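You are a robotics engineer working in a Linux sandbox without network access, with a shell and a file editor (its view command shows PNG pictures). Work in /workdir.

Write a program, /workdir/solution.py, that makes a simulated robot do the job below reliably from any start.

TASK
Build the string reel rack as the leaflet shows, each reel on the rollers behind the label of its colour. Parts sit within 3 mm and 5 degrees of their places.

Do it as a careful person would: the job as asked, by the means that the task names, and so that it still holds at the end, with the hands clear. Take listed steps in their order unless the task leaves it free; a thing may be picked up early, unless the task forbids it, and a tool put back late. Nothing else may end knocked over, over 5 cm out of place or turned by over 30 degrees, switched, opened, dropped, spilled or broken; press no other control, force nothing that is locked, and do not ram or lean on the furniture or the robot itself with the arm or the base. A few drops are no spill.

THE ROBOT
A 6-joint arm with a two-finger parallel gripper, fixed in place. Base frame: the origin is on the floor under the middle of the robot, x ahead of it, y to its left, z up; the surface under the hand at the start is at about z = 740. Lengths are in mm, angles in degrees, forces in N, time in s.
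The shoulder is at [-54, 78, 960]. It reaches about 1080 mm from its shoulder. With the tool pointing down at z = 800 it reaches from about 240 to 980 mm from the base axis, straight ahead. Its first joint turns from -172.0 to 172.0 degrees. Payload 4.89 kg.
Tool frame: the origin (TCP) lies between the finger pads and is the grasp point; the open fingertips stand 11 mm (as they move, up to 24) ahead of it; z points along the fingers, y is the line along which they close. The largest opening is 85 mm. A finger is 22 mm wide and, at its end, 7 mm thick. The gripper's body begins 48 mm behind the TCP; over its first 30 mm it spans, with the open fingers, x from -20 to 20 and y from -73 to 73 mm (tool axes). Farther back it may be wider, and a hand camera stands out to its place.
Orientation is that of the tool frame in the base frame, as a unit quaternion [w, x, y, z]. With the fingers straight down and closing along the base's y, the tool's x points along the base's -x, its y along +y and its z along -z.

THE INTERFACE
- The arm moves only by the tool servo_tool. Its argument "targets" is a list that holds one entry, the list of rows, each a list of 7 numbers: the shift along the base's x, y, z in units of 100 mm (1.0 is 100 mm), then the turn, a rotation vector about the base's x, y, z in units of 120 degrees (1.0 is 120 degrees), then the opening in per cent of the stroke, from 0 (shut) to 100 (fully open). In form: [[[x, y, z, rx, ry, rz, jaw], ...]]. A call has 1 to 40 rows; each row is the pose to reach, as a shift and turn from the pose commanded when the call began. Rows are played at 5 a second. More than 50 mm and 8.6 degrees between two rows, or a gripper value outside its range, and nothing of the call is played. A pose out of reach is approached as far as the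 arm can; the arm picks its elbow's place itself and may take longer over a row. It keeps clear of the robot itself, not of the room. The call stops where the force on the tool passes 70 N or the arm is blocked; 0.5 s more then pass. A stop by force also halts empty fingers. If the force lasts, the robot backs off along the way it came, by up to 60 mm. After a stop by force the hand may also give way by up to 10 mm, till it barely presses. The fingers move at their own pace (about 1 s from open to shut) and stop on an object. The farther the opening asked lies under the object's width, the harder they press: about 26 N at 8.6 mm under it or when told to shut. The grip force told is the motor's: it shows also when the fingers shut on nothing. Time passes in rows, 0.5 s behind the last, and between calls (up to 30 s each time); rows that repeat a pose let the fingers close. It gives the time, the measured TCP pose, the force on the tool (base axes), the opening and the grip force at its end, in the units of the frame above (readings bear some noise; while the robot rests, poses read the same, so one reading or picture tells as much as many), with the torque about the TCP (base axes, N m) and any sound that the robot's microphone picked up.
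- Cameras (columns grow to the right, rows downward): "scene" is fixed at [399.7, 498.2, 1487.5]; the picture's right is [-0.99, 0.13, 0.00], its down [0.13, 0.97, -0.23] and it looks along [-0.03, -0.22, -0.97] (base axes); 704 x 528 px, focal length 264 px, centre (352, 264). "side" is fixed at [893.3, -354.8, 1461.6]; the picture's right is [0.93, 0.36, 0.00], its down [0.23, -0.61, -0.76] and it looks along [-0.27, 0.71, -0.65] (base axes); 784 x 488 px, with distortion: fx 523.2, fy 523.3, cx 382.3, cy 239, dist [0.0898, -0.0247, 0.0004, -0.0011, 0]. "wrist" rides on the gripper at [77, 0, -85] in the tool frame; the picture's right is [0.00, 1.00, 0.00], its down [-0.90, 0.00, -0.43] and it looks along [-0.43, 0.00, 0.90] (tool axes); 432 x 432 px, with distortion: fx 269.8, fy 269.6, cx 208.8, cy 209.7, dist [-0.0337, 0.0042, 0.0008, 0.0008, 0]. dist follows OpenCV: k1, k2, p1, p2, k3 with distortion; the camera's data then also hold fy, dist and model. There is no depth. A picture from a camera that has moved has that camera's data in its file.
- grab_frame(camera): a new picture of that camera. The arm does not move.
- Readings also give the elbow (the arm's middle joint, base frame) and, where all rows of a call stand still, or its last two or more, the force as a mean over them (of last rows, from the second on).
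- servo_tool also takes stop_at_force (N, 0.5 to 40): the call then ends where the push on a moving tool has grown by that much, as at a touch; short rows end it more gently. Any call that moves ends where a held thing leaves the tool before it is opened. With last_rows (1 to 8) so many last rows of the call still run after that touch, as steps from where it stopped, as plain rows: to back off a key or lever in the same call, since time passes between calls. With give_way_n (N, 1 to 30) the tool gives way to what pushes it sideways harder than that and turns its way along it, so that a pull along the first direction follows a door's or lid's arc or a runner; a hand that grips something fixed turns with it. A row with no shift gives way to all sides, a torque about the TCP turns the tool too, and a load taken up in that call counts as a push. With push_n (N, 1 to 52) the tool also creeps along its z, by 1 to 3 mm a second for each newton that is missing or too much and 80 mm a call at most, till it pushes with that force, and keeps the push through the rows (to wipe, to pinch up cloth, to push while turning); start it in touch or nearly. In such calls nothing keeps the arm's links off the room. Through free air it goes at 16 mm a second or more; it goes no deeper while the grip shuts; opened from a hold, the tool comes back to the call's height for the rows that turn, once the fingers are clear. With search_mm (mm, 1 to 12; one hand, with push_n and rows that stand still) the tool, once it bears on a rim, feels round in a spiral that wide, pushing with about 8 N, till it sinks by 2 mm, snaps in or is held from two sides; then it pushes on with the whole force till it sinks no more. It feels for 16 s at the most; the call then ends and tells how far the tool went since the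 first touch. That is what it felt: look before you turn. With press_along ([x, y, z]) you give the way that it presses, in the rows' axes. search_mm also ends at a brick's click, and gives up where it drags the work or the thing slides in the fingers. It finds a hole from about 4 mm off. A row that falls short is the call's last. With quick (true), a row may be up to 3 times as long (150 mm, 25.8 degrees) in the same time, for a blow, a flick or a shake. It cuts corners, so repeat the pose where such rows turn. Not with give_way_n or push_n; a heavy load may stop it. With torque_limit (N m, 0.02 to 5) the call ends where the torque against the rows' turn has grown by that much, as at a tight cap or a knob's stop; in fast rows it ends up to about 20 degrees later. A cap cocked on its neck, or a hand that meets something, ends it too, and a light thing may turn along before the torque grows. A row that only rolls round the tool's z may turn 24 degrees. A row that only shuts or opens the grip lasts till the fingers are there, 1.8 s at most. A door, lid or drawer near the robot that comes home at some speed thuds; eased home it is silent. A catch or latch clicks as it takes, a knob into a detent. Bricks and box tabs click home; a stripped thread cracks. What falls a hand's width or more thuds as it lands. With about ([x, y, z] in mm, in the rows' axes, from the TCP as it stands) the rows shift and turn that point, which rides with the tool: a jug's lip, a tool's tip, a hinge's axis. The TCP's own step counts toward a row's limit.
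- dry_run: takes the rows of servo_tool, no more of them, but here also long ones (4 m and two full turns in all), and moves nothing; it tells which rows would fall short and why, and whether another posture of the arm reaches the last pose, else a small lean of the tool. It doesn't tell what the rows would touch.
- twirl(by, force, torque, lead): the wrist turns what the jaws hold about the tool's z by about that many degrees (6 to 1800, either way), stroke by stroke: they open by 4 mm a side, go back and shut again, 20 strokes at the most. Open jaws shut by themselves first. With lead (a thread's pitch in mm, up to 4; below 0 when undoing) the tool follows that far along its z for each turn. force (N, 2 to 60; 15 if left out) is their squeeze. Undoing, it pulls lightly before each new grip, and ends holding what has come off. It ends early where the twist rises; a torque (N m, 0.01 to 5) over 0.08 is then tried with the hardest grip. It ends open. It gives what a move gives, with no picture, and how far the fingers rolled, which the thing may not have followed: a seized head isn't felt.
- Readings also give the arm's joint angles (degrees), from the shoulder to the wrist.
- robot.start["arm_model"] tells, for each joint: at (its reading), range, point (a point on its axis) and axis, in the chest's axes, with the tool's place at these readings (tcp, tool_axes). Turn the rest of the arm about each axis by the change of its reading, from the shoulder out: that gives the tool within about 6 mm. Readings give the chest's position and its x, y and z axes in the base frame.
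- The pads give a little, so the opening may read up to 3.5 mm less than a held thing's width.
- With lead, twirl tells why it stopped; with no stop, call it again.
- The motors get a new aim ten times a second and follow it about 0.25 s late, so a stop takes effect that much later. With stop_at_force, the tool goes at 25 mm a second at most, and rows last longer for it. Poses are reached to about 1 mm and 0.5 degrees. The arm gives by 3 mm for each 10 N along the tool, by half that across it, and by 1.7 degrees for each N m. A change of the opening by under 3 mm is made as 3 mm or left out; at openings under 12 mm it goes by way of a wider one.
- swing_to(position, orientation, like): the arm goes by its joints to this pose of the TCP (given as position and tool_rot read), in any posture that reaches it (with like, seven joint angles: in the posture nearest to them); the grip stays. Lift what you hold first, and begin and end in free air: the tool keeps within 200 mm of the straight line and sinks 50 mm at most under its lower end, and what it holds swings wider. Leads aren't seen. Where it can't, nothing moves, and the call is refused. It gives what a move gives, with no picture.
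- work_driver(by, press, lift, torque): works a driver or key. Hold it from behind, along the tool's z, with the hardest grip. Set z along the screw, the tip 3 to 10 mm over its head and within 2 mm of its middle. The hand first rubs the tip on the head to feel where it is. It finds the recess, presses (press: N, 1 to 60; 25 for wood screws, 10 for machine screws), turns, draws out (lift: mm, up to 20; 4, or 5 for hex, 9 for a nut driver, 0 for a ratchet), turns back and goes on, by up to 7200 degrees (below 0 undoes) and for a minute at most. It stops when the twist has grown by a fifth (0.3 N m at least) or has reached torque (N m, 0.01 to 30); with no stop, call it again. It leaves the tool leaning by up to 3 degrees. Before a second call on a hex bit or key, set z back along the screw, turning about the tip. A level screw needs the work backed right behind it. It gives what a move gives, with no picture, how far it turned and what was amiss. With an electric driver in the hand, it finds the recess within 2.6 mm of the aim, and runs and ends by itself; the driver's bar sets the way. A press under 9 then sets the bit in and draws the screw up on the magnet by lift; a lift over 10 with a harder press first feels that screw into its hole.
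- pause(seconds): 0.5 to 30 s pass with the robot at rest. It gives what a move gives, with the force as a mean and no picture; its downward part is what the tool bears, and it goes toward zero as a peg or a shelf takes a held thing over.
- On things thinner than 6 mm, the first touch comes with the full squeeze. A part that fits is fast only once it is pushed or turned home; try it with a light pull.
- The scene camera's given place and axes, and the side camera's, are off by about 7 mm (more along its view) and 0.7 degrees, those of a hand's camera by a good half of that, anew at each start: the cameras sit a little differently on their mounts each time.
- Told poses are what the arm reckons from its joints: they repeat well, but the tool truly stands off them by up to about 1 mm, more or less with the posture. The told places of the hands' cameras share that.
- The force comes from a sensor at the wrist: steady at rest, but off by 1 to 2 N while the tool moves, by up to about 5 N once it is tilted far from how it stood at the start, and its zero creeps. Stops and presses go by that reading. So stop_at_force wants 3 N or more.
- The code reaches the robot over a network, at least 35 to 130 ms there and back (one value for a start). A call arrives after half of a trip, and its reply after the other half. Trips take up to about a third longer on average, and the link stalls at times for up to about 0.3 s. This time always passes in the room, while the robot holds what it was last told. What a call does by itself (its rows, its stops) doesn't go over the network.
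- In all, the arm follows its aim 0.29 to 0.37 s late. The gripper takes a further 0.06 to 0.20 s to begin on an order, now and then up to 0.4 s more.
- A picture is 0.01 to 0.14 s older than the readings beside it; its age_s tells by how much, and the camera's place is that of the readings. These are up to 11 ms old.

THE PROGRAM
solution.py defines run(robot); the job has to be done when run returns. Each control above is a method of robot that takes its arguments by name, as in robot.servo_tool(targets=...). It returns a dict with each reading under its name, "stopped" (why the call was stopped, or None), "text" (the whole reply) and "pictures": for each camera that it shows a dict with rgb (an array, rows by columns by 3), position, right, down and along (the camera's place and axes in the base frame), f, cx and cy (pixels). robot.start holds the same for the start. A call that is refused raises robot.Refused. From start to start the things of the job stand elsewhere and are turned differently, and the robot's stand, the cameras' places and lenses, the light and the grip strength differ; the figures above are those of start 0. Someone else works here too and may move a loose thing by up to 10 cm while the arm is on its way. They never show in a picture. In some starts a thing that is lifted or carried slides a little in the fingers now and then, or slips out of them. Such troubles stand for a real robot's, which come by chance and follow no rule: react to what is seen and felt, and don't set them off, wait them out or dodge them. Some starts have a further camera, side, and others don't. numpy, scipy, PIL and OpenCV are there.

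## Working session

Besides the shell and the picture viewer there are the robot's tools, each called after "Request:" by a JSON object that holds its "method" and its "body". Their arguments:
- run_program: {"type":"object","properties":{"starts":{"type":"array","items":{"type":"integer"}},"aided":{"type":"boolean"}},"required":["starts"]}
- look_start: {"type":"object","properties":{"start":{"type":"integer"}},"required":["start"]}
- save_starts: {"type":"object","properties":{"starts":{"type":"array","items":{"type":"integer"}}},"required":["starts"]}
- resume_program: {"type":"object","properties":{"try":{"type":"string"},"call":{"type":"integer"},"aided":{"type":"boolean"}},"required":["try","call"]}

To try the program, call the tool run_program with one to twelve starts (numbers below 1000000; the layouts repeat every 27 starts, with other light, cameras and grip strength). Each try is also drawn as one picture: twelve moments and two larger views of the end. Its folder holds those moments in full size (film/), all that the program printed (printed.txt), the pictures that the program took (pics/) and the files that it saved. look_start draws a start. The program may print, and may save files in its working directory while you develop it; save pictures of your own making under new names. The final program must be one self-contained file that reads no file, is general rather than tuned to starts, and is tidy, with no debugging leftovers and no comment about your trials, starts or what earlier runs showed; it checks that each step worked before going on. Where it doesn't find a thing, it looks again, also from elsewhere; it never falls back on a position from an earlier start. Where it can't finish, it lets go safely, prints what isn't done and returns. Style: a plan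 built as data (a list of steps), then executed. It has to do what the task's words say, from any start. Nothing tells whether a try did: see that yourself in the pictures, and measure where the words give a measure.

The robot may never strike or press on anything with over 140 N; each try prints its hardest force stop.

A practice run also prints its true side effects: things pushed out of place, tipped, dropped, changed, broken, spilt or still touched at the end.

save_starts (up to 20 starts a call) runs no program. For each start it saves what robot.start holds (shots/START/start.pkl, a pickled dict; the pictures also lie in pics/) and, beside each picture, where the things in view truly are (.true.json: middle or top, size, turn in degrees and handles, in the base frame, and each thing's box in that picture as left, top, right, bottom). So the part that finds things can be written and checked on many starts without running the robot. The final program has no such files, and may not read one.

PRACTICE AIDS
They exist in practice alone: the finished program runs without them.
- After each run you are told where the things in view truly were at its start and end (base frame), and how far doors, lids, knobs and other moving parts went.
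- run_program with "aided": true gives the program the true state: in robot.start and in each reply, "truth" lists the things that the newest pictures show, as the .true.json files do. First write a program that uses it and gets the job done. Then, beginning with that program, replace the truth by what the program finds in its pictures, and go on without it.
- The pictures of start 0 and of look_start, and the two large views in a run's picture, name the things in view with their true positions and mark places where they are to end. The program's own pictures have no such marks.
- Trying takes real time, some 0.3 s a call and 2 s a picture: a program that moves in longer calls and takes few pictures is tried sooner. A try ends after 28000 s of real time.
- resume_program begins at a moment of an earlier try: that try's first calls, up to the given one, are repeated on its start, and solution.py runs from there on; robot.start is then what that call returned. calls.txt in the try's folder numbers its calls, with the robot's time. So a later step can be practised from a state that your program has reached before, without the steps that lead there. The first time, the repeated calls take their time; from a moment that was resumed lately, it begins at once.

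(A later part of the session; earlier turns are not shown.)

```bash
cd /workdir; cat src/10* src/20* src/30*
```

```text
"""Builds the string reel rack: dividers, rollers, reels, uprights, top bar.

Things are found with the wrist camera, first by colour and then by laying the edges of their
models on the pictures. Lengths are in mm, angles in degrees, poses are 4 x 4 matrices.
"""
import functools
import heapq
import itertools
from dataclasses import dataclass, field, replace

import cv2
import numpy as np
from numpy.linalg import inv, norm
from scipy.spatial import ConvexHull, KDTree
from scipy.spatial.transform import Rotation
from scipy.stats import qmc

TABLE = 740.0
FULL_OPENING = 85.0
X, Y, Z = np.eye(3)


class Setback(Exception):
    """A step went wrong and may be tried again. place tells where to look, if not below the hand."""

    def __init__(self, message, place=None):
        super().__init__(message)
        self.place = place


class Failure(Exception):
    """The job cannot be finished."""


# ---------------------------------------------------------------- poses

def pose_of(position=(0, 0, 0), axes=np.eye(3)):
    pose = np.eye(4)
    pose[:3, :3], pose[:3, 3] = axes, position
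    return pose


def shift(x=0.0, y=0.0, z=0.0):
    return pose_of((x, y, z))


def turn(vector):
    return pose_of(axes=cv2.Rodrigues(np.radians(np.asarray(vector, float)))[0])


def about(point, motion):
    return pose_of(point) @ motion @ pose_of(-point)


def turn_vector(pose):
    return Rotation.from_matrix(pose[:3, :3]).as_rotvec(degrees=True)


def twist(six):
    return shift(*six[:3]) @ turn(six[3:])


def spot(pose):
    return pose[:3, 3]


def carry(pose, points):
    return np.asarray(points) @ pose[:3, :3].T + pose[:3, 3]


def unit(vectors):
    return vectors / np.maximum(norm(vectors, axis=-1, keepdims=True), 1e-9)


def bearing(vector):
    return np.degrees(np.arctan2(vector[1], vector[0]))


def wrap(angle):
    return (angle + 180) % 360 - 180


def angle_between(a, b):
    return np.degrees(np.arccos(np.clip(unit(a) @ unit(b), -1, 1)))


def aligning(a, b):
    """The shortest turn that takes direction a to direction b."""
    return turn(unit(np.cross(a, b)) * angle_between(a, b))


# ---------------------------------------------------------------- shapes

class Solid:
    """A box, or with round_about the cylinder inside that box along this axis."""

    def __init__(self, low, high, round_about=None, pose=np.eye(4)):
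        low, high = np.array(low, float), np.array(high, float)
        self.pose = pose @ pose_of((low + high) / 2)
        self.inverse = inv(self.pose)
        self.half = abs(high - low) / 2
        self.axis = round_about
        self.across = [] if round_about is None else [i for i in range(3) if i != round_about]
        self.flat = [i for i in range(3) if i not in self.across]
        self.radius = self.half[self.across[0]] if self.across else 0.0

    def distance(self, points):
        local = carry(self.inverse, points)
        beyond = abs(local[:, self.flat]) - self.half[self.flat]
        if self.across:
            beyond = np.column_stack([beyond, norm(local[:, self.across], axis=1) - self.radius])
        return norm(np.maximum(beyond, 0), axis=1) + np.minimum(beyond.max(axis=1), 0)

    def hides(self, points, eye, grow):
        """Which of the points lie behind the solid, grown on all sides, as seen from the eye."""
        start = carry(self.inverse, points)
        way = carry(self.inverse, eye) - start + 1e-9
        half = self.half[self.flat] + grow
        walls = np.stack([(side * half - start[:, self.flat]) / way[:, self.flat] for side in (-1, 1)])
        enter, leave = walls.min(axis=0).max(axis=1), walls.max(axis=0).min(axis=1)
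        if self.across:
            start, way = start[:, self.across], way[:, self.across]
            a, b = (way * way).sum(axis=1), (start * way).sum(axis=1)
            root = np.sqrt(np.maximum(b * b - a * ((start * start).sum(axis=1) - (self.radius + grow) ** 2), 0))
            enter, leave = np.maximum(enter, (-b - root) / a), np.minimum(leave, (-b + root) / a)
        return np.maximum(enter, 0) < np.minimum(leave, 1)

    def skin(self, spacing):
        """Points all over the surface."""
        ticks = [np.linspace(-1, 1, 1 + int(np.ceil(2 * half / spacing))) for half in self.half]
        for i in self.across:
            ticks[i] = np.linspace(-1, 1, max(5, len(ticks[i])))
        grid = np.stack(np.meshgrid(*ticks), axis=-1).reshape(-1, 3)
        grid = grid[abs(grid).max(axis=1) == 1]
        if self.across:
            section = grid[:, self.across]
            grid[:, self.across] = unit(section) * abs(section).max(axis=1, keepdims=True)
        return carry(self.pose, grid * self.half)


def spread(points, count):
    """So many of the points, as far from each other as may be."""
    chosen, gaps = [], norm(points - points.mean(axis=0), axis=1) + 1000
    for _ in range(count):
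        chosen.append(points[gaps.argmax()])
        gaps = np.minimum(gaps, norm(points - chosen[-1], axis=1))
    return np.array(chosen)


OUTLINE, MARK, RECESS, CREASE = range(4)
BEVEL = 0.35


class Shape:
    """Solids that take up room, and samples of the edges that show in pictures.

    An edge sample holds its point, its tangent, the normals of its two faces and its sort.
    """

    def __init__(self, *solids):
        self.solids = list(solids)
        self.limbed = []
        self.edges = np.zeros((0, 13))
        self.skin = np.vstack([solid.skin(7) for solid in solids])
        self.centre = (self.skin.min(axis=0) + self.skin.max(axis=0)) / 2
        self.radius = norm(self.skin - self.centre, axis=1).max()
        inside = qmc.scale(qmc.Halton(3, scramble=False).random(10000), self.skin.min(axis=0), self.skin.max(axis=0))
        self.core = spread(inside[self.distance(inside) < -1], 60)

    @property
    def halo(self):
        """Points a little outside the core."""
        margin = max(8, self.radius / 12)
        points = self.centre + (self.core - self.centre) * (1 + margin / abs(self.core - self.centre).max(axis=0))
        return points[self.distance(points) > margin / 3]

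    def _add(self, points, tangents, first, second, sort):
        columns = [np.broadcast_to(column, points.shape) for column in (points, tangents, first, second)]
        self.edges = np.vstack([self.edges, np.column_stack(columns + [np.full(len(points), sort)])])

    def line(self, a, b, first, second, sort=OUTLINE):
        length = norm(b - a)
        steps = np.linspace(1.5, length - 1.5, int(1.6 * length ** 0.6))
        self._add(a + steps[:, None] * unit(b - a), unit(b - a), first, second, sort)

    def loop(self, corners, normal, sort=OUTLINE):
        """The rim of a face whose corners run counter-clockwise about its normal."""
        corners = np.array(corners, float)
        for a, b in zip(corners, np.roll(corners, -1, axis=0)):
            if norm(b - a) > 5:
                self.line(a, b, normal, unit(np.cross(b - a, normal)), sort)

    def prism(self, corners, normal, depth):
        """All edges of the body that reaches from a face to this depth behind it."""
        corners = np.array(corners, float)
        self.loop(corners, normal)
        self.loop(corners[::-1] - depth * normal, -normal)
        sides = unit(np.cross(np.roll(corners, -1, axis=0) - corners, normal))
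        for corner, before, after in zip(corners, np.roll(sides, 1, axis=0), sides):
            if np.cross(before, after) @ normal > 0:
                self.line(corner, corner - depth * normal, before, after)

    def circle(self, centre, normal, radius, sort=OUTLINE):
        angles = np.linspace(0, 2 * np.pi, int(10 * radius ** 0.5), endpoint=False)[:, None]
        spokes = np.cos(angles) * np.roll(normal, 1) + np.sin(angles) * np.roll(normal, 2)
        self._add(centre + radius * spokes, np.cross(normal, spokes), normal, spokes, sort)

    def cylinders(self, *solids):
        for solid in solids:
            self.limbed.append(solid)
            for normal in (solid.pose[:3, solid.axis], -solid.pose[:3, solid.axis]):
                self.circle(spot(solid.pose) + normal * solid.half[solid.axis], normal, solid.radius)

    def distance(self, points):
        return np.min([solid.distance(points) for solid in self.solids], axis=0)

    def hides(self, points, eye, grow):
        return np.any([solid.hides(points, eye, grow) for solid in self.solids], axis=0)

    def contour(self, eye):
        """Points, tangents, outward directions and sorts of the edges seen from the eye."""
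        points, tangents, first, second, sorts = np.split(self.edges, [3, 6, 9, 12], axis=1)
        facing = np.array([(unit(eye - points) * normal).sum(axis=1, keepdims=True) for normal in (first, second)])
        sorts = np.where((sorts == OUTLINE) & (facing.min(axis=0) > 0.12), CREASE, sorts)
        shown = np.where(sorts == OUTLINE, facing.prod(axis=0) < 0, facing[0] > 0)[:, 0]
        points = points - BEVEL * (sorts == CREASE) * np.where(facing[0] > facing[1], second, first)
        rows = [np.hstack([points, tangents, second + first * (sorts == OUTLINE), sorts])[shown]]
        for solid in self.limbed:
            axis, half = solid.pose[:3, solid.axis], solid.half[solid.axis]
            toward = np.cross(axis, np.cross(eye - spot(solid.pose), axis))
            share = solid.radius / max(norm(toward), solid.radius)
            steps = np.linspace(1.2 - half, half - 1.2, int(1.6 * (2 * half) ** 0.6))
            for side in (-1, 1) if share < 1 else ():
                out = share * unit(toward) + side * np.sqrt(1 - share ** 2) * np.cross(axis, unit(toward))
                limb = spot(solid.pose) + solid.radius * out + steps[:, None] * axis
                rows.append(np.hstack([limb, np.tile([*axis, *out, OUTLINE], (len(limb), 1))]))
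        rows = np.vstack(rows)
        rows = rows[~self.hides(rows[:, :3], eye, -0.15)]
        return rows[:, :3], rows[:, 3:6], rows[:, 6:9], rows[:, 9]


def rectangle(x0, x1, y0, y1, z):
    return [(x0, y0, z), (x1, y0, z), (x1, y1, z), (x0, y1, z)]


# ---------------------------------------------------------------- the kit
# Every part is gripped across its y. The base's origin is on its top, midway between its pins.

BASE_HEIGHT, SLOT_DEPTH, PIN_HEIGHT = 22.0, 12.0, 24.0
SLOTS, BAYS, PINS, NOTCHES = (-81, -27, 27, 81), (-54, 0, 54), (-116, 116), (-35, 35)
LABEL_Y = -84.0
DIVIDER_TOP = 60 - SLOT_DEPTH
ROLLER_LEVEL = DIVIDER_TOP - 10
REEL_LEVEL = ROLLER_LEVEL + np.sqrt(66 ** 2 - 35.6 ** 2)
SHOULDER, TENON_TOP = 168.0, 186.0


def base_shape():
    pins = [Solid((x - 4, -4, 0), (x + 4, 4, PIN_HEIGHT), 2) for x in PINS]
    eyelets = [Solid((x - 6, -73, 0), (x + 6, -70, 22)) for x in BAYS]
    shape = Shape(Solid((-135, -92, -BASE_HEIGHT), (135, 70, 0)), *pins, *eyelets)
    shape.prism(rectangle(-135, 135, -91.9, 70.1, 0), Z, BASE_HEIGHT)
    for x in SLOTS:
        shape.loop(rectangle(x - 8.7, x + 8.7, -55.6, 55.6, 0)[::-1], Z, RECESS)
    for x in PINS:
        shape.circle(np.array([x, 0, PIN_HEIGHT]), Z, 3.0, MARK)
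    shape.core = np.array([(x, y, -2) for x in np.linspace(-130, 130, 15) for y in np.linspace(-87, 65, 8)
                           if abs(x) > 100 or y > 60])
    return shape


def divider_shape():
    teeth = [Solid((a, -8, 0), (b, 8, 30)) for a, b in ((-55, -41.6), (-28.4, 28.4), (41.6, 55))]
    shape = Shape(Solid((-55, -8, -30), (55, 8, 14)), *teeth)
    half = [(55, -30), (55, 30), (44, 30), (41.6, 26), (41.6, 14), (28.4, 14), (28.4, 26), (26, 30)]
    profile = half + [(-x, z) for x, z in half[::-1]]
    shape.prism([(x, -8, z) for x, z in profile], -Y, 16)
    return shape


def roller_shape():
    caps = [Solid((side * 90.5, -10, -10), (side * 96.5, 10, 10), 0) for side in (-1, 1)]
    shape = Shape(Solid((-90.5, -6, -6), (90.5, 6, 6), 0), *caps)
    shape.cylinders(*shape.solids)
    return shape


def reel_shape():
    flanges = [Solid((-60, side * 12, -60), (60, side * 15, 60), 1) for side in (-1, 1)]
    shape = Shape(Solid((-55, -12, -55), (55, 12, 55), 1), *flanges)
    shape.cylinders(*flanges)
    shape.core = np.array([carry(turn(angle * Y), (0, y, radius)) for angle in range(-72, 73, 8)
                           for y, radius in ((-13, 58), (0, 54), (13, 58))])
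    return shape


def upright_shape():
    shape = Shape(Solid((-10, -10, 0), (10, 10, SHOULDER), 2), Solid((-5, -5, SHOULDER), (5, 5, TENON_TOP - 3), 2))
    shape.cylinders(shape.solids[0])
    shape.limbed.append(shape.solids[1])
    shape.circle(SHOULDER * Z, Z, 5.1, MARK)
    shape.circle(TENON_TOP * Z, Z, 3.5, MARK)
    return shape


def bar_shape():
    shape = Shape(Solid((-130, -12, -7), (130, 12, 7)))
    shape.prism(rectangle(-130, 130, -12, 12, 7), Z, 14)
    for x, side in itertools.product(PINS, (-1, 1)):
        shape.circle(np.array([x, 0, 7 * side]), side * Z, 5.7, MARK)
    return shape


def leaflet_shape():
    lean = shift(0, -96.5, 5) @ turn(60 * X)
    shape = Shape(Solid((-210, 0, -3), (210, 300, 0), pose=lean))
    shape.solids.append(Solid((-205, 30, 0), (205, 96, 170)))
    shape.loop(carry(lean, rectangle(-210, 210, 0, 300, 0)), lean[:3, 2], MARK)
    return shape


def fingertip(opening):
    """How far the fingertips stand ahead of the TCP."""
    return np.sqrt(57.5 ** 2 - (opening / 2 - 5.7) ** 2) - 33


def link(a, b, width, thickness):
    """A bar of the gripper's linkage between two points (y, z) of the tool frame."""
    way = np.subtract(b, a)
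    return Solid((-width / 2, -thickness / 2, -thickness / 2), (width / 2, norm(way) + thickness / 2, thickness / 2),
                 pose=shift(0, *a) @ turn(bearing(way) * X))


@functools.lru_cache(maxsize=None)
def hand_shape(opening):
    """The gripper and its camera in the tool frame."""
    inner, tip = opening / 2, fingertip(opening)
    crank = np.radians(32.6) - np.arcsin((inner - 5.7) / 57.5)
    knuckle = np.array([30.6 + 31.8 * np.cos(crank), -83.5 + 31.8 * np.sin(crank)])
    solids = [Solid((-20, -38, -90), (20, 38, -54)), Solid((-38, -38, -240), (38, 38, -80), 2),
              Solid((-57, -18, -130), (-37, 18, -85)), Solid((37, -8, -135), (70, 8, -108)),
              Solid((64, -22, -125), (102, 22, -80))]
    for side in (-1, 1):
        mirror = np.array([side, 1])
        joint, heel = mirror * (inner + 7.5, tip - 44.5), mirror * (inner + 25.5, tip - 51)
        solids += [Solid((-11, side * inner, tip - 38), (11, side * (inner + 7.5), tip)),
                   Solid((-8, side * inner, tip - 38), (8, side * (inner + 10.5), tip - 7.5)),
                   Solid((-8, side * inner, tip - 38), (8, side * (inner + 14), tip - 11)),
                   link(joint, heel, 27, 13), link(mirror * (13.2, -77.5), joint, 39, 12),
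                   link(mirror * knuckle, heel, 27, 13), link(mirror * (30.6, -83.5), mirror * knuckle, 27, 13)]
    return Shape(*solids)


@dataclass(eq=False)
class Kind:
    """A sort of thing: its model, the turns that leave it the same, and how it is handled."""
    name: str
    shape: Shape
    colour: str
    spin_axis: int = None       # the axis that it is round about
    flips: tuple = ()           # axes about which half a turn changes nothing
    width: float = 0.0          # across the grip
    lift: float = 0.0           # straight up, till it is free of where it was kept
    engage: float = 0.0         # how far above its seat it meets the rack
    tumbles: tuple = ()         # turns in which it may lie when it does not stand as in the rack
    floors: tuple = (0,)        # heights over the table at which it may stand
    ends: tuple = (0 * X,)      # its points that must come down exactly over their places

    def likenesses(self, step=15):
        flips = [np.eye(4)] + [turn(180 * axis) for axis in self.flips]
        if self.spin_axis is None:
            return flips
        return [turn(angle * np.eye(3)[self.spin_axis]) @ flip for angle in range(0, 360, step) for flip in flips]


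BASE = Kind("base", base_shape(), "brown")
LEAFLET = Kind("leaflet", leaflet_shape(), "white", floors=(3.5,))
DIVIDER = Kind("divider", divider_shape(), "black", None, (Z,), 16, 70, SLOT_DEPTH,
               (30 * X, 60 * X, 90 * X, 180 * X, 90 * Y), (0, 8, BASE_HEIGHT), (55 * X - 30 * Z, -55 * X - 30 * Z))
ROLLER = Kind("roller", roller_shape(), "steel", 0, (Z,), 12, 40, 20, (), (0, 8), (85 * X, -85 * X))
UPRIGHT = Kind("upright", upright_shape(), "yellow", 2, (), 20, 70, PIN_HEIGHT, (90 * X,), (0, 8))
BAR = Kind("top bar", bar_shape(), "brown", None, (X, Y, Z), 24, 40, TENON_TOP - SHOULDER, (30 * X, 90 * X), (0, 8, 16), tuple(x * X for x in PINS))
REELS = {colour: Kind(f"{colour} reel", reel_shape(), colour, 1, (Z,), 30, 75, 14, (), (8, BASE_HEIGHT + REEL_LEVEL - 60))
         for colour in ("teal", "purple", "orange")}
PARTS = {UPRIGHT: 2, **{reel: 1 for reel in REELS.values()}, BAR: 1, DIVIDER: 4, ROLLER: 2}


@dataclass(eq=False)
class Thing:
    kind: Kind
    pose: np.ndarray

    @property
    def centre(self):
        return carry(self.pose, self.kind.shape.centre)

    @property
    def skin(self):
        return carry(self.pose, self.kind.shape.skin)

    @property
    def core(self):
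        return carry(self.pose, self.kind.shape.core)

    def distance(self, points):
        return self.kind.shape.distance(carry(inv(self.pose), points))

    def misfit(self, pose):
        """How far the thing stands out of the room that it would fill at that pose."""
        return Thing(self.kind, pose).distance(self.skin).max()
# ---------------------------------------------------------------- seeing

FIXED = 1e-4
LEVEL = (10, 10, FIXED, FIXED, FIXED, 5)
LOOSE = (5, 5, 4, 8, 8, 5)


COLOURS = {     # hue and saturation, from and to, in a picture whose table is grey
    "brown": (-5, 24.5, 0.16, 0.72), "orange": (16, 28, 0.42, 0.9), "yellow": (31, 55, 0.58, 1.1),
    "teal": (175, 206, 0.22, 1.1), "purple": (245, 305, 0.14, 1.1), "white": (-30, 35, 0.045, 0.17),
    "grey": (-90, 360, -1, 0.07)}


class Camera:
    """What is learnt about the wrist camera: how it sits off its told place, and how it tints the table."""

    def __init__(self):
        self.error, self.tint = np.eye(4), np.ones(3)


def told_pose(picture):
    axes = np.column_stack([picture["right"], picture["down"], picture["along"]])
    return pose_of(picture["position"], Rotation.from_matrix(axes).as_matrix())


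def sample(image, pixels, interpolation=cv2.INTER_LINEAR):
    """The image at a two-dimensional array of pixel positions."""
    columns, rows = (np.ascontiguousarray(pixels[..., i], np.float32) for i in (0, 1))
    return cv2.remap(image, columns, rows, interpolation)


def band(values, low, high, softness):
    return np.clip(np.minimum(values - low, high - values) / softness + 0.5, 0, 1)


class View:
    """A wrist picture without distortion, and which of its pixels the hand leaves free."""

    def __init__(self, picture, tool, opening, camera):
        self.told, self.tool, self.camera = told_pose(picture), tool, camera
        self.focal = np.array([picture["f"], picture.get("fy", picture["f"])])
        self.middle = np.array([picture["cx"], picture["cy"]])
        self.lens = lens = np.array([[self.focal[0], 0, self.middle[0]], [0, self.focal[1], self.middle[1]], [0, 0, 1]])
        rgb = np.asarray(picture["rgb"], np.float32)
        maps = cv2.initUndistortRectifyMap(lens, np.asarray(picture.get("dist", np.zeros(5)), float), None, lens,
                                           rgb.shape[1::-1], cv2.CV_32FC1)
        self.rgb = cv2.remap(rgb, *maps, cv2.INTER_CUBIC, borderMode=cv2.BORDER_REPLICATE).clip(0, 255)
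        self.free = np.pad(self.beside(hand_shape(round(opening)), tool, 4)[5:-5, 5:-5], 5)
        self.colour = functools.lru_cache(maxsize=None)(self._colour)

    @property
    def pose(self):
        return self.told @ self.camera.error

    def project(self, points):
        local = carry(inv(self.pose), points)
        return local[..., :2] / np.maximum(local[..., 2:], 1) * self.focal + self.middle

    def at(self, image, points):
        return sample(image, self.project(points)[None])[0]

    def beside(self, shape, pose, margin):
        """Marks the pixels that lie more than the margin outside a shape's silhouette."""
        covered = np.zeros(self.rgb.shape[:2], np.uint8)
        for solid in shape.solids:
            points = carry(pose, solid.skin(20))
            points = points[carry(inv(self.pose), points)[:, 2] > 20]
            if len(points):
                cv2.fillConvexPoly(covered, cv2.convexHull(self.project(points).round().astype(np.int32)), 1)
        return 1 - cv2.dilate(covered, np.ones((2 * margin + 1,) * 2, np.uint8))

    def filtered(self, image, operation, size):
        """Opens or closes the image with a square that measures this size on the table."""
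        side = int(size * self.focal[0] / max(self.pose[2, 3] - TABLE - 20, 100)) | 1
        return cv2.morphologyEx(image, operation, np.ones((side, side), np.uint8))

    def _colour(self, name):
        """How well each pixel goes with a colour, from 0 to 1."""
        rgb = cv2.GaussianBlur(self.rgb / self.camera.tint.astype(np.float32), (0, 0), 0.8)
        hue, saturation, value = cv2.split(cv2.cvtColor(rgb, cv2.COLOR_RGB2HSV))
        if name in COLOURS:
            first, last, pale, deep = COLOURS[name]
            fits = band((hue + 45) % 360 - 45, first, last, 3) * band(saturation, pale, deep, 0.01 + max(pale, 0) / 6)
            if name == "white":
                return self.filtered(cv2.medianBlur(fits * (value > 0.65 * np.percentile(value, 90)), 5), cv2.MORPH_CLOSE, 60)
            return fits
        if name == "black":
            shade = value / (self.filtered(value, cv2.MORPH_CLOSE, 130) + 1)
            return band(shade * (1 + saturation), -1, 0.66, 0.15)
        grey = band(saturation, -1, 0.29, 0.1)
        gleam = band(value / (self.filtered(value, cv2.MORPH_OPEN, 14) + 1), 1.25, 100, 0.2)
        return np.maximum(grey - self.filtered(grey, cv2.MORPH_OPEN, 22), grey * self.filtered(gleam, cv2.MORPH_DILATE, 6))

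    def shows(self, points, others=()):
        """Which of the points are in the picture and hidden by neither the hand nor the other things."""
        if not len(points):
            return np.zeros(0, bool)
        shown = sample(self.free, self.project(points)[None], cv2.INTER_NEAREST)[0] > 0
        eye = spot(self.pose)
        rays = unit(points - eye)
        for thing in others:
            near = shown & (norm(np.cross(rays, thing.centre - eye), axis=1) < thing.kind.shape.radius + 3)
            if near.any():
                local = inv(thing.pose)
                shown[near] = ~thing.kind.shape.hides(carry(local, points[near]), carry(local, eye), 1.5)
        return shown


@dataclass
class Matches:
    """Model points, and the picture's edges that were found across them."""
    points: np.ndarray
    normals: np.ndarray
    pixels: np.ndarray
    found: np.ndarray
    sorts: np.ndarray

    def misses(self, view, pose):
        return ((self.pixels - view.project(carry(pose, self.points))) * self.normals).sum(axis=1)


def match_edges(view, thing, others, reach):
    """Looks for the thing's edges up to reach pixels from where they should be."""
    points, tangents, outward, sorts = thing.kind.shape.contour(carry(inv(thing.pose), spot(view.pose)))
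    shown = view.shows(carry(thing.pose, points), others)
    points, tangents, outward, sorts = points[shown], tangents[shown], outward[shown], sorts[shown]
    if not len(points):
        return Matches(points, np.zeros((0, 2)), np.zeros((0, 2)), np.zeros(0, bool), sorts)
    pixels, ahead, outside = (view.project(carry(thing.pose, p)) for p in (points, points + tangents, points + outward))
    along = unit(ahead - pixels)
    normals = along[:, ::-1] * (1, -1)
    normals *= np.where(((outside - pixels) * normals).sum(axis=1) < 0, -1, 1)[:, None]
    offsets = np.arange(-reach - 1, reach + 1.01, 0.5)
    across = pixels[:, None] + offsets[:, None] * normals[:, None]
    profile = np.mean([sample(view.rgb, across + k * along[:, None], cv2.INTER_CUBIC) for k in (-1.2, 0, 1.2)], axis=0)
    change, offsets = profile[:, 2:] - profile[:, :-2], offsets[2:-2]
    brighter_outside = np.where(sorts == RECESS, -1, (sorts == OUTLINE) * (thing.kind.colour == "black"))
    slope = norm(change, axis=2) * (change.sum(axis=2) * brighter_outside[:, None] >= 0)
    before, here, after = slope[:, :-2], slope[:, 1:-1], slope[:, 2:]
    contrast = here / (norm(profile[:, 2:-2], axis=2) + 60)
    merit = contrast * (here >= before) * (here >= after) * np.exp(-0.5 * (offsets / reach) ** 2)
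    best = np.arange(len(points)), merit.argmax(axis=1)
    bend = np.minimum(before[best] - 2 * here[best] + after[best], -1e-6)
    offset = offsets[best[1]] + np.clip(0.25 * (before[best] - after[best]) / bend, -0.5, 0.5)
    return Matches(points, normals, pixels + offset[:, None] * normals, merit[best] > 0.035, sorts)


def pixel_gradients(view, points, normals):
    """How many pixels along its normal each point's image goes per mm along the base's axes."""
    local = carry(inv(view.pose), points)
    flat = normals * view.focal / local[:, 2:]
    return np.column_stack([flat, -(flat * local[:, :2]).sum(axis=1) / local[:, 2]]) @ view.pose[:3, :3].T


def twist_gradients(points, gradients, frame):
    """The same per mm and per degree of a twist in the given frame."""
    gradients = gradients @ frame[:3, :3]
    return np.hstack([gradients, np.radians(np.cross(carry(inv(frame), points), gradients))])


@dataclass(order=True)
class Fit:
    support: float              # the share of the thing's edges that the pictures bear out
    samples: int = field(compare=False)
    pose: np.ndarray = field(compare=False)


def fit_edges(thing, views, others, frame, leeway, reaches=(6, 4, 2.5, 1.5), calibrate=False):
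    """Finds the pose near the thing's at which its edges lie on the pictures'.

    leeway tells how far it may be off along and about the frame's axes. Blur makes outlines swell,
    which is solved for too, and with calibrate so is the camera's mount.
    """
    camera = views[0].camera
    first_error = camera.error
    stiffness = 1 / np.array([*leeway, *np.repeat((5, 0.7) if calibrate else (FIXED, FIXED), 3), 1]) ** 2
    state, pose = np.zeros(13), thing.pose

    def match(reach):
        return [(view, match_edges(view, Thing(thing.kind, pose), others, reach)) for view in views]

    for reach in reaches:
        matched = match(reach)
        for softness in (reach / 2, reach / 3, reach / 4):
            curvature, pull = np.diag(stiffness), -stiffness * state
            for view, matches in matched:
                points, swells = carry(pose, matches.points), matches.sorts == OUTLINE
                misses = matches.misses(view, pose) - state[12] * swells
                gradients = pixel_gradients(view, points, matches.normals)
                rows = np.column_stack([twist_gradients(points, gradients, frame @ shift(*state[:3])),
                                        -twist_gradients(points, gradients, view.pose), swells])
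                weights = matches.found / (1 + (misses / softness) ** 2) ** 2
                curvature += rows.T @ (rows * weights[:, None])
                pull += rows.T @ (weights * misses)
            state += np.linalg.solve(curvature, pull)
            pose = frame @ twist(state[:6]) @ inv(frame) @ thing.pose
            if calibrate:
                camera.error = first_error @ twist(state[6:12])
    borne_out = np.concatenate([(matches.found & (abs(matches.misses(view, pose)) < 1))[matches.sorts != CREASE]
                                for view, matches in match(2.5)])
    return Fit(borne_out.sum() / max(len(borne_out), 10), len(borne_out), pose)
```

```bash
cd /workdir; cat src/40* src/50* src/60*
```

```text
# ---------------------------------------------------------------- finding

CREDIBLE = 0.47
AREA = np.array([(-200.0, -500.0), (1100.0, 1100.0)])
TABLE_GRID = np.array([(x, y, TABLE) for x in np.arange(*AREA[:, 0], 10) for y in np.arange(*AREA[:, 1], 10)])


def table_tint(views):
    """The commonest greyish tint at the table's level."""
    points = TABLE_GRID[abs(norm(TABLE_GRID[:, :2], axis=1) - 650) < 250]
    pixels = np.vstack([view.at(view.rgb, points)[view.shows(points)] for view in views]) + 1
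    tints = pixels / pixels.mean(axis=1, keepdims=True)
    tints = tints[norm(tints - 1, axis=1) < 0.2]
    crowds = [tints[norm(tints - tint, axis=1) < 0.035] for tint in tints[::20]]
    return max(crowds, key=len).mean(axis=0) if crowds else np.ones(3)


def colour_votes(kind, view, known):
    """For each pixel, how it speaks for or against showing such a thing, and whether it has a say."""
    say = view.free.copy()
    for thing in known:
        if thing.kind is not BASE or kind.colour in ("brown", "orange"):
            say &= view.beside(thing.kind.shape, thing.pose, 1)
    doubt = 0.4 if kind is ROLLER else 0.6
    return np.dstack([(view.colour(kind.colour) - doubt) / (1 - doubt) * say, say]).astype(np.float32)


def colour_volume(kind, views, known, cell, levels):
    """The mean vote of the views for each cell of the room over the table, by level, y and x."""
    size = tuple(np.ceil((AREA[1] - AREA[0]) / cell).astype(int))
    votes = [colour_votes(kind, view, known) for view in views]
    layers = []
    for level in range(levels):
        plane = np.array([[cell, 0, AREA[0, 0]], [0, cell, AREA[0, 1]], [0, 0, TABLE + level * cell], [0, 0, 1]])
        total = sum(cv2.warpPerspective(vote, view.lens @ inv(view.pose)[:3] @ plane, size,
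                                        flags=cv2.WARP_INVERSE_MAP | cv2.INTER_LINEAR) for view, vote in zip(views, votes))
        layers.append(total[..., 0] / (total[..., 1] + 1))
    return np.array(layers)


def best_places(shape, rests, volume, cell, count):
    """The rests, shifted to where the volume has the colour within the shape and none around it."""
    probes, row = np.vstack([shape.core, shape.halo]), volume.shape[2]
    weights = np.where(shape.distance(probes) < 0, 1 / len(shape.core), -0.5 / len(shape.halo)).astype(np.float32)
    around = np.ones((int(shape.radius / cell / 3) | 1,) * 2, np.uint8)
    hopeful, trials = [np.flatnonzero(cv2.dilate(layer, around) > 0.4) for layer in volume], []
    for rest in rests:
        steps = np.round((carry(rest, probes) - TABLE * Z) / cell).astype(int)
        steps[:, 2] = steps[:, 2].clip(0, len(volume) - 1)
        cells = hopeful[round(steps[weights > 0, 2].mean())]
        scores = volume.take(cells[:, None] + steps @ (1, row, volume[0].size), mode="clip") @ weights
        places = np.column_stack([cells % row, cells // row]) * cell + AREA[0]
        while len(scores) and scores.max() > 0.3:
            place = places[scores.argmax()]
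            trials.append((scores.max(), shift(*place) @ rest))
            scores[norm(places - place, axis=1) < 6 * cell] = 0
    scores, trials = np.array([score for score, _ in trials]), np.array([pose for _, pose in trials])
    for _ in range(count):
        if not len(trials):
            break
        best = trials[scores.argmax()]
        yield best
        relative = inv(best) @ trials
        cores = np.einsum("nij,kj->nki", relative[:, :3, :3], shape.core) + relative[:, None, :3, 3]
        apart = shape.distance(cores.reshape(-1, 3)).reshape(len(trials), -1).max(axis=1)
        scores, trials = (scores - 0.15 * (apart < shape.radius))[apart > 3 * cell], trials[apart > 3 * cell]


def likely_poses(kind, views, known, tumbles, floors, count):
    """For each of the tumbles, so many poses at which the colours suggest a thing of this kind."""
    shape = kind.shape
    cell = shape.solids[0].half.min() / 2 if kind.width else 8.0
    rests = [turn(tumble) @ pose_of(-shape.centre) for tumble in tumbles]
    heights = [carry(rest, shape.skin)[:, 2] for rest in rests]
    volume = colour_volume(kind, views, known, cell, int((np.ptp(heights, axis=1).max() + max(floors)) / cell) + 4)
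    yaws = np.arange(0, 360, 90 * cell / shape.radius)
    for rest, height in zip(rests, heights):
        turned = [shift(z=TABLE + floor - height.min()) @ turn(yaw * Z) @ rest for floor in floors for yaw in yaws]
        for pose in best_places(shape, turned, volume, cell, count):
            yield pose
            if pose[2, 2] < 0.99 or kind is BASE:
                yield about(carry(pose, shape.centre), turn(180 * Z)) @ pose


def colour_share(thing, views, others):
    """How much of the thing has its colour. The best view weighs most, since others may be dazzled."""
    fits = [view.at(view.colour(thing.kind.colour), thing.core)[view.shows(thing.core, others)] for view in views]
    overall = sum(map(np.sum, fits)) / (sum(map(len, fits)) + 5)
    return max(overall, *((overall + 2 * fit.sum() / (len(fit) + 10)) / 3 for fit in fits))


@dataclass(order=True)
class Reading:
    """A thing that the views may show, and how well they bear it out, from 0 to 1."""
    merit: float = 0.0
    thing: Thing = field(default=None, compare=False)


def sharpened(kind, pose, views, others, leeway, reaches, trust=1.0):
    thing = Thing(kind, pose)
    views = [view for view in views if view.shows(thing.core).any()]
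    if len(views) < 2:
        return Reading(0.0, thing)
    fit = fit_edges(thing, views, others, pose_of(thing.centre), leeway, reaches)
    thing.pose = fit.pose
    if any(other.distance(thing.core).min() < -3 for other in others if other.kind is not BASE):
        return Reading(0.0, thing)
    return Reading(trust * fit.support * fit.samples / (fit.samples + 20) * np.sqrt(colour_share(thing, views, others)), thing)


def best_reading(kind, pose, views, others):
    """The thing near a rough pose: standing level on one of its floors, or else lying anyhow."""
    if not kind.width:
        return sharpened(kind, pose, views, others, LEVEL, (20, 14, 9, 6, 4, 2))
    thing, level = sharpened(kind, pose, views, others, (5, 5, 3, FIXED, FIXED, 5), (5, 3.5, 2)).thing, Reading()
    drop = min((thing.skin[:, 2].min() - TABLE - floor for floor in kind.floors), key=abs)
    if pose[2, 2] > 0.99 and abs(drop) < 10:
        flat = shift(z=-drop) @ about(thing.centre, aligning(pose[:3, 2], Z)) @ thing.pose
        level = sharpened(kind, flat, views, others, LEVEL, (3, 2, 1.5))
    if level.merit > 0.8:
        return level
    return max(level, sharpened(kind, thing.pose, views, others, LOOSE, (4, 3, 2, 1.5), trust=0.87))


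def find(kind, views, known, guesses=()):
    """The best reading of one more thing of this kind, besides the known ones."""
    searches = [([0 * X], kind.floors, 6)]
    if kind.width:
        searches += [(kind.tumbles, (0, 8, BASE_HEIGHT), 3)] * bool(kind.tumbles) + [([0 * X], range(0, 80, 6), 4)]
    best = Reading()
    for poses in itertools.chain([guesses], (likely_poses(kind, views, known, *search) for search in searches)):
        for pose in poses:
            best = max(best, best_reading(kind, pose, views, known))
            if best.merit > 0.75:
                return best
        if best.merit > CREDIBLE and not kind.tumbles and poses is not guesses:
            break
    nudges = [pose_of((6 if kind.width else 40) * way) for way in (X, -X, Y, -Y)] if best.thing else []
    return max([best] + [best_reading(kind, best.thing.pose @ nudge, views, known) for nudge in nudges])


def read_labels(base, views):
    """The colours of the labels, bay by bay."""
    def share(colour, bay):
        points = carry(base.pose, [(bay + x, LABEL_Y + y, 0) for x in range(-20, 21, 4) for y in (-4, 0, 4)])
        return np.concatenate([view.at(view.colour(colour), points)[view.shows(points)] for view in views]).mean()

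    colours = max(itertools.permutations(REELS), key=lambda order: sum(map(share, order, BAYS)))
    trace("labels", colours, list(map(share, colours, BAYS)))
    if not np.median(list(map(share, colours, BAYS))) > 0.3:
        raise Setback("the labels cannot be read")
    return colours


class Room:
    """Where the table is bare, and an outline within which there can be no wall."""

    def __init__(self, views, things):
        seen = np.array([view.shows(TABLE_GRID, things) for view in views])
        grey = np.array([view.at(view.colour("grey"), TABLE_GRID) for view in views])
        bare = (grey * seen).sum(axis=0) > 0.6 * np.maximum(seen.sum(axis=0), 2)
        self.clutter = KDTree(TABLE_GRID[~bare, :2])
        margins = self.margins(TABLE_GRID)
        self.bare_spots = TABLE_GRID[(margins > 40) & (TABLE_GRID[:, :2] % 30 == 0).all(axis=1)]
        within = np.vstack([TABLE_GRID[margins > 15], 150 * np.array([X, Y, -X, -Y]), *(thing.skin for thing in things)])
        self.outline = ConvexHull(within[:, :2]).equations

    def margins(self, points):
        """How far the table is bare around each of the points."""
        return self.clutter.query(points[:, :2])[0]

    def excess(self, points):
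        """How far the points reach beyond the outline."""
        return (points[:, :2] @ self.outline[:, :2].T + self.outline[:, 2]).max()

    def inward(self, point):
        """The way from the nearest stretch of the outline into the room."""
        return -np.append(self.outline[np.argmax(self.outline @ (*point[:2], 1)), :2], 0)
# ---------------------------------------------------------------- moving

DOWN = turn(180 * Y)
CAMERA_IN_TOOL = np.array([77.0, 0.0, -85.0])
CAMERA_LEAN = 17.5
FOREARM_RADIUS = 65


def tool_pose(position, yaw, pitch=0.0):
    """The tool points down, its camera looks toward the yaw; pitch swings the fingers that way."""
    return pose_of(position) @ turn(yaw * Z) @ turn(-pitch * Y) @ DOWN


class Arm:
    def __init__(self, robot):
        self.robot = robot
        self._read(robot.start)
        self.aim, self.jaw = self.pose, FULL_OPENING
        model = robot.start["arm_model"]
        first, shoulder, _, elbow, wrist, _, flange = np.array(model["point"])
        sideways, outward, tcp = np.array(model["axis"][1]), -np.array(model["axis"][5]), np.array(model["tcp"])
        self.root = first + robot.start["chest position"]
        self.span = norm(np.cross(elbow - shoulder, sideways)) + norm(np.cross(wrist - elbow, sideways))
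        self.side_offset, self.wrist_offset = (flange - first) @ sideways, (flange - wrist) @ outward
        self.tool_length = (wrist - tcp) @ np.cross(outward, sideways)

    def _read(self, reply):
        w, x, y, z = reply["tool_rot"]
        self.pose = pose_of(reply["position"], Rotation.from_quat([x, y, z, w]).as_matrix())
        self.opening, self.force = reply["grip_width"], np.array(reply["wrist_force"])

    def _wrist(self, pose):
        """The first joint's angle, the way to the side of the arm, and from the wrist to the hand's hub."""
        hub = spot(pose) - self.tool_length * pose[:3, 2]
        first = bearing(hub - self.root) - np.degrees(np.arcsin(min(1, self.side_offset / norm((hub - self.root)[:2]))))
        sideways = turn(first * Z)[:3, 1]
        return first, hub, sideways, unit(np.cross(pose[:3, 2], sideways))

    def posture(self, pose):
        """The reach that is to spare at a pose, and the angles of the first and the last joint."""
        first, hub, sideways, outward = self._wrist(pose)
        stretch = norm(hub - self.wrist_offset * outward - self.side_offset * sideways - self.root)
        return self.span - stretch, first, bearing((-outward @ pose[:3, 0], outward @ pose[:3, 1]))

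    def forearm(self, pose):
        """Points along the middle of the wrist and the forearm."""
        _, hub, sideways, outward = self._wrist(pose)
        bend = hub - self.wrist_offset * outward
        wrist = bend - self.side_offset * sideways
        back = self.root - wrist
        elbow = wrist + back / 2 + unit(np.cross(sideways, back)) * np.sqrt(max(self.span ** 2 - back @ back, 0)) / 2
        return np.vstack([hub, np.linspace(bend, wrist, 3), np.linspace(wrist, elbow, 6)])

    def cramp(self, pose):
        """How much too near a pose is: low down the hand would meet the robot's body, high up the upper arm."""
        hub = self._wrist(pose)[1]
        return max(np.interp(hub[2] - self.tool_length, (780, 1040), (340, 440)) - norm(hub[:2]), 0)

    def reaches(self, pose):
        spare, _, last = self.posture(pose)
        return spare > 10 and abs(last) < 160 and not self.cramp(pose)

    def within_reach(self, pose):
        """The pose, shifted toward or away from the robot as far as it takes to be within reach."""
        inward = unit((self.root - self._wrist(pose)[1]) * (1, 1, 0))
        for _ in range(20):
            lacking = max(8 - self.posture(pose)[0], 0) - self.cramp(pose)
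            if abs(lacking) < 0.1:
                break
            pose = pose_of(lacking * inward) @ pose
        return pose

    def _coordinates(self, pose):
        """Position, yaw and lean; the yaw is counted so that the last joint never passes its stop."""
        upright = aligning(pose[:3, 2], -Z) @ pose
        _, first, last = self.posture(pose)
        yaw = first - last + wrap(bearing(-upright[:3, 0]) - first + last)
        return np.array([*spot(pose), yaw, *turn_vector(turn(-yaw * Z) @ pose @ DOWN)])

    def line(self, start, goal, step=45.0):
        """Rows from one pose to the next."""
        a, b = self._coordinates(start), self._coordinates(goal)
        count = int(np.ceil(max(norm((b - a)[:3]) / step, norm((b - a)[3:]) / 8, 1)))
        return [pose_of(c[:3]) @ turn(c[3] * Z) @ turn(c[4:]) @ DOWN for c in np.linspace(a, b, count + 1)[1:]]

    def play(self, poses, jaw=None, touch=None):
        """Plays the poses as rows, with touch only till the push grows by that force. Tells whether it did."""
        self.jaw = self.jaw if jaw is None else jaw
        for first in range(0, len(poses), 40):
            steps = [np.round([*(spot(pose) - spot(self.aim)) / 100, *turn_vector(pose @ inv(self.aim)) / 120], 3)
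                     for pose in poses[first:first + 40]]
            rows = [step.tolist() + [float(100 * self.jaw / FULL_OPENING)] for step in steps]
            try:
                reply = self.robot.servo_tool(targets=[rows], **({"stop_at_force": touch} if touch else {}))
            except self.robot.Refused as refusal:
                raise Setback(f"a move was refused: {refusal}") from refusal
            self._read(reply)
            self.aim = pose_of(spot(self.aim) + 100 * steps[-1][:3], (turn(120 * steps[-1][3:]) @ self.aim)[:3, :3])
            stop = reply["stopped"] or ("a pose was out of reach" if "out of reach" in reply["text"] else "")
            if "row's line" in stop:
                way = unit(steps[-1][:3])
                self.aim = pose_of(way * (way @ (spot(self.pose) - spot(self.aim)))) @ self.aim
            elif stop or norm(spot(self.pose) - spot(self.aim)) > 12:
                self.aim = self.pose
            if touch and "as much as was asked" in stop:
                return True
            if stop:
                raise Setback(stop.split(";")[0])
        return False

    def move(self, *goals, step=45.0, rest=0, **options):
        poses = [self.aim]
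        for goal in goals:
            poses += self.line(poses[-1], goal, step)
        return self.play(poses[1:] + poses[-1:] * rest, **options)

    def ascent(self, pose, level):
        """Poses from this one up to a level, as straight as the reach allows."""
        rise = max(level - pose[2, 3], 0)
        return [self.within_reach(shift(z=z) @ pose) for z in np.linspace(0, rise, 1 + int(np.ceil(rise / 40)))]

    def set_jaw(self, opening):
        self.play([self.aim] * 2, jaw=opening)

    def settle(self, goal, points, tolerance=0.35):
        """Brings points of the tool frame finely over their places at the goal.

        The motors leave out very small steps, so the last row changes every coordinate distinctly.
        """
        wanted, errors = goal, []
        for attempt in range(8):
            side = (-1) ** attempt
            aside = pose_of(spot(wanted) + (2.6 * side, 2.6 * side, 6), (turn(np.full(3, 1.25 * side)) @ wanted)[:3, :3])
            self.play(self.line(self.aim, aside, 15) + [aside, wanted, wanted])
            miss = (carry(self.pose, points) - carry(goal, points))[:, :2]
            trace("settle", np.round(miss, 2).tolist())
            if norm(miss, axis=1).max() < tolerance + 0.03 * attempt:
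                break
            errors.append([*(spot(self.pose) - spot(wanted)), *turn_vector(self.pose @ inv(wanted))])
            bias = np.sum(errors, axis=0) / (len(errors) + 2)
            wanted = pose_of(spot(goal) - bias[:3], (turn(-bias[3:]) @ goal)[:3, :3])




# ---------------------------------------------------------------- choosing grips

@dataclass
class Grip:
    tool: np.ndarray            # the tool's pose on the part
    width: float
    dislike: float
    then_up: np.ndarray = None  # for a part that must first be set down anew: its side that is then up
    in_hand: np.ndarray = None  # the part's pose in the tool frame, once the pads have squared it
    opening: int = 0            # of the fingers on their way to the part


# How a part that has fallen over is brought a quarter turn nearer to standing: its kind, the side that is
# up, the side that is to be up, the side that the hand is on, the way and width across, the fingertips' place.
# The last ones only carry it to where there is room for that.
TURNINGS = [(DIVIDER, Y, X, Y + X, Z, 60, (-8, 2, 0)),
            (DIVIDER, Y, -X, Y - X, Z, 60, (8, 2, 0)),
            (DIVIDER, X, Z, X + Z, Y, 16, (6, 0, 2)),
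            (DIVIDER, -Z, X, X - Z, Y, 16, (6, 0, -2)),
            (DIVIDER, -Z, -X, -X - Z, Y, 16, (-6, 0, -2)),
            (UPRIGHT, X, Z, X + Z, Y, 20, (0, 0, 105)),
            (UPRIGHT, X, Z, X + Z, Y, 20, (0, 0, 130)),
            *((BAR, Y, Y + side * 1.3 * Z, Y, Z, 14, (x, 4, 0)) for side in (-1, 1) for x in (0, -70, 70)),
            (DIVIDER, Y, Y, Y, Z, 60, (0, -4, 0)),
            (DIVIDER, X, X, X, Y, 16, (25, 0, 0)),
            (DIVIDER, -Z, -Z, -Z, Y, 16, (0, 0, 0)),
            (UPRIGHT, X, X, X, Y, 20, (-7, 0, 90))]


def usual_grips(kind):
    """Grips on a part that stands as it will in the rack."""
    def grip(dislike, point, yaw, pitch, depth):
        return Grip(tool_pose(point, yaw, pitch) @ shift(z=depth - fingertip(kind.width)), kind.width, dislike)

    leans, ends = (0, -10, 10, -20, 20), ((0, -1), (180, 1))
    if kind is DIVIDER:
        for yaw, pitch, x, z in itertools.product((0, 180), leans + (-30, 30, -40), (0, -8, 8, -16, 16), (1, 11, 21)):
            yield grip(abs(pitch) / 8 + abs(x) / 6 + z / 4, (x, 0, z), yaw, pitch, 11)
    elif kind is ROLLER:
        for (yaw, side), pitch, x in itertools.product(ends, leans[:3], (3, 18)):
            yield grip(abs(pitch) / 3 + x / 8, (side * x, 0, 0), yaw, pitch, 7.5 - abs(pitch) / 5)
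    elif kind is BAR:
        for (yaw, side), pitch, x, depth in itertools.product(ends, leans, (32, 45), (8, 5, 2)):
            yield grip(abs(pitch) / 5 + x / 8 + 8 - depth, (side * x, 0, 0), yaw, pitch, depth)
    elif kind is UPRIGHT:
        for yaw, pitch in itertools.product(range(0, 360, 15), leans):
            yield grip(abs(pitch) / 3, (0, 0, 142), yaw, pitch, 16)
    else:
        for yaw, pitch, round_rim in itertools.product((0, 180), leans + (-30, 30), (0, -15, 15, -30, 30)):
            yield grip(abs(pitch) / 10 + abs(round_rim) / 8, turn(round_rim * Y)[:3, 2] * 44, yaw, pitch, 13)


def turning_grips(kind, up, then_up, back, across, width, tip):
    dislike = (45 if (up == then_up).all() else 20) + norm(tip - kind.shape.centre) / 10
    for side, swing in itertools.product((-1, 1), (0, -8, 8, -16, 16)):
        ahead = carry(turn(swing * across), -unit(back))
        axes = np.column_stack([np.cross(side * across, ahead), side * across, ahead])
        yield Grip(pose_of(tip, axes) @ shift(z=-fingertip(width)), width, dislike + abs(swing) / 6, unit(then_up))


def grips_on(part):
    """The grips that suit the way the part lies. The fingers close level in all of them."""
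    kind = part.kind
    sorts = [(Z, usual_grips(kind))] + [(up, turning_grips(kind, up, *rest)) for of, up, *rest in TURNINGS if of is kind]
    for up, grips in sorts:
        like = max(kind.likenesses(3), key=lambda like: round((part.pose @ like)[2, :3] @ up, 5))
        tilt = angle_between((part.pose @ like)[2, :3], up)
        for grip in grips if tilt < 50 else ():
            tool, grip.in_hand = part.pose @ like @ grip.tool, inv(like @ grip.tool)
            pads = carry(tool, (fingertip(grip.width) - 6) * Z)
            grip.tool = inv(part.pose) @ about(pads, aligning(tool[:3, 1], tool[:3, 1] * (1, 1, 0))) @ tool
            if tilt > 7 and grip.then_up is None:
                grip.then_up, grip.dislike = Z, grip.dislike + 15
            if grip.then_up is not None:
                grip.then_up = carry(like, grip.then_up)
            for gap, dislike in ((14, 0), (7, 3), (4, 6), (24, 6)):
                yield replace(grip, opening=grip.width + gap, dislike=grip.dislike + dislike)


def clearance(points, things, enough=60.0):
    """The least distance from the points to the things, as far as it is under what is enough."""
    for thing in things:
        near = points[norm(points - thing.centre, axis=1) < thing.kind.shape.radius + enough]
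        if len(near):
            enough = min(enough, thing.distance(near).min())
    return enough


def swept(points, poses):
    return np.vstack([carry(pose, points) for pose in poses])


def clears_floor(hand, tool, floor):
    """The fingertips may come close to the floor; the rest of the hand must stay well above it."""
    return (carry(tool, hand)[:, 2] - floor > np.clip(-hand[:, 2] / 4, 1, 20)).all()


def cheapest_first(choices, further_cost):
    """The choices of (dislike, choice) pairs by rising total cost. The further cost is reckoned only at need."""
    queue = [(dislike, False, number, choice) for number, (dislike, choice) in enumerate(choices)]
    heapq.heapify(queue)
    while queue and queue[0][0] < np.inf:
        cost, reckoned, number, choice = heapq.heappop(queue)
        if reckoned:
            trace("choice", cost)
            yield choice
        else:
            heapq.heappush(queue, (cost + further_cost(choice), True, number, choice))
```

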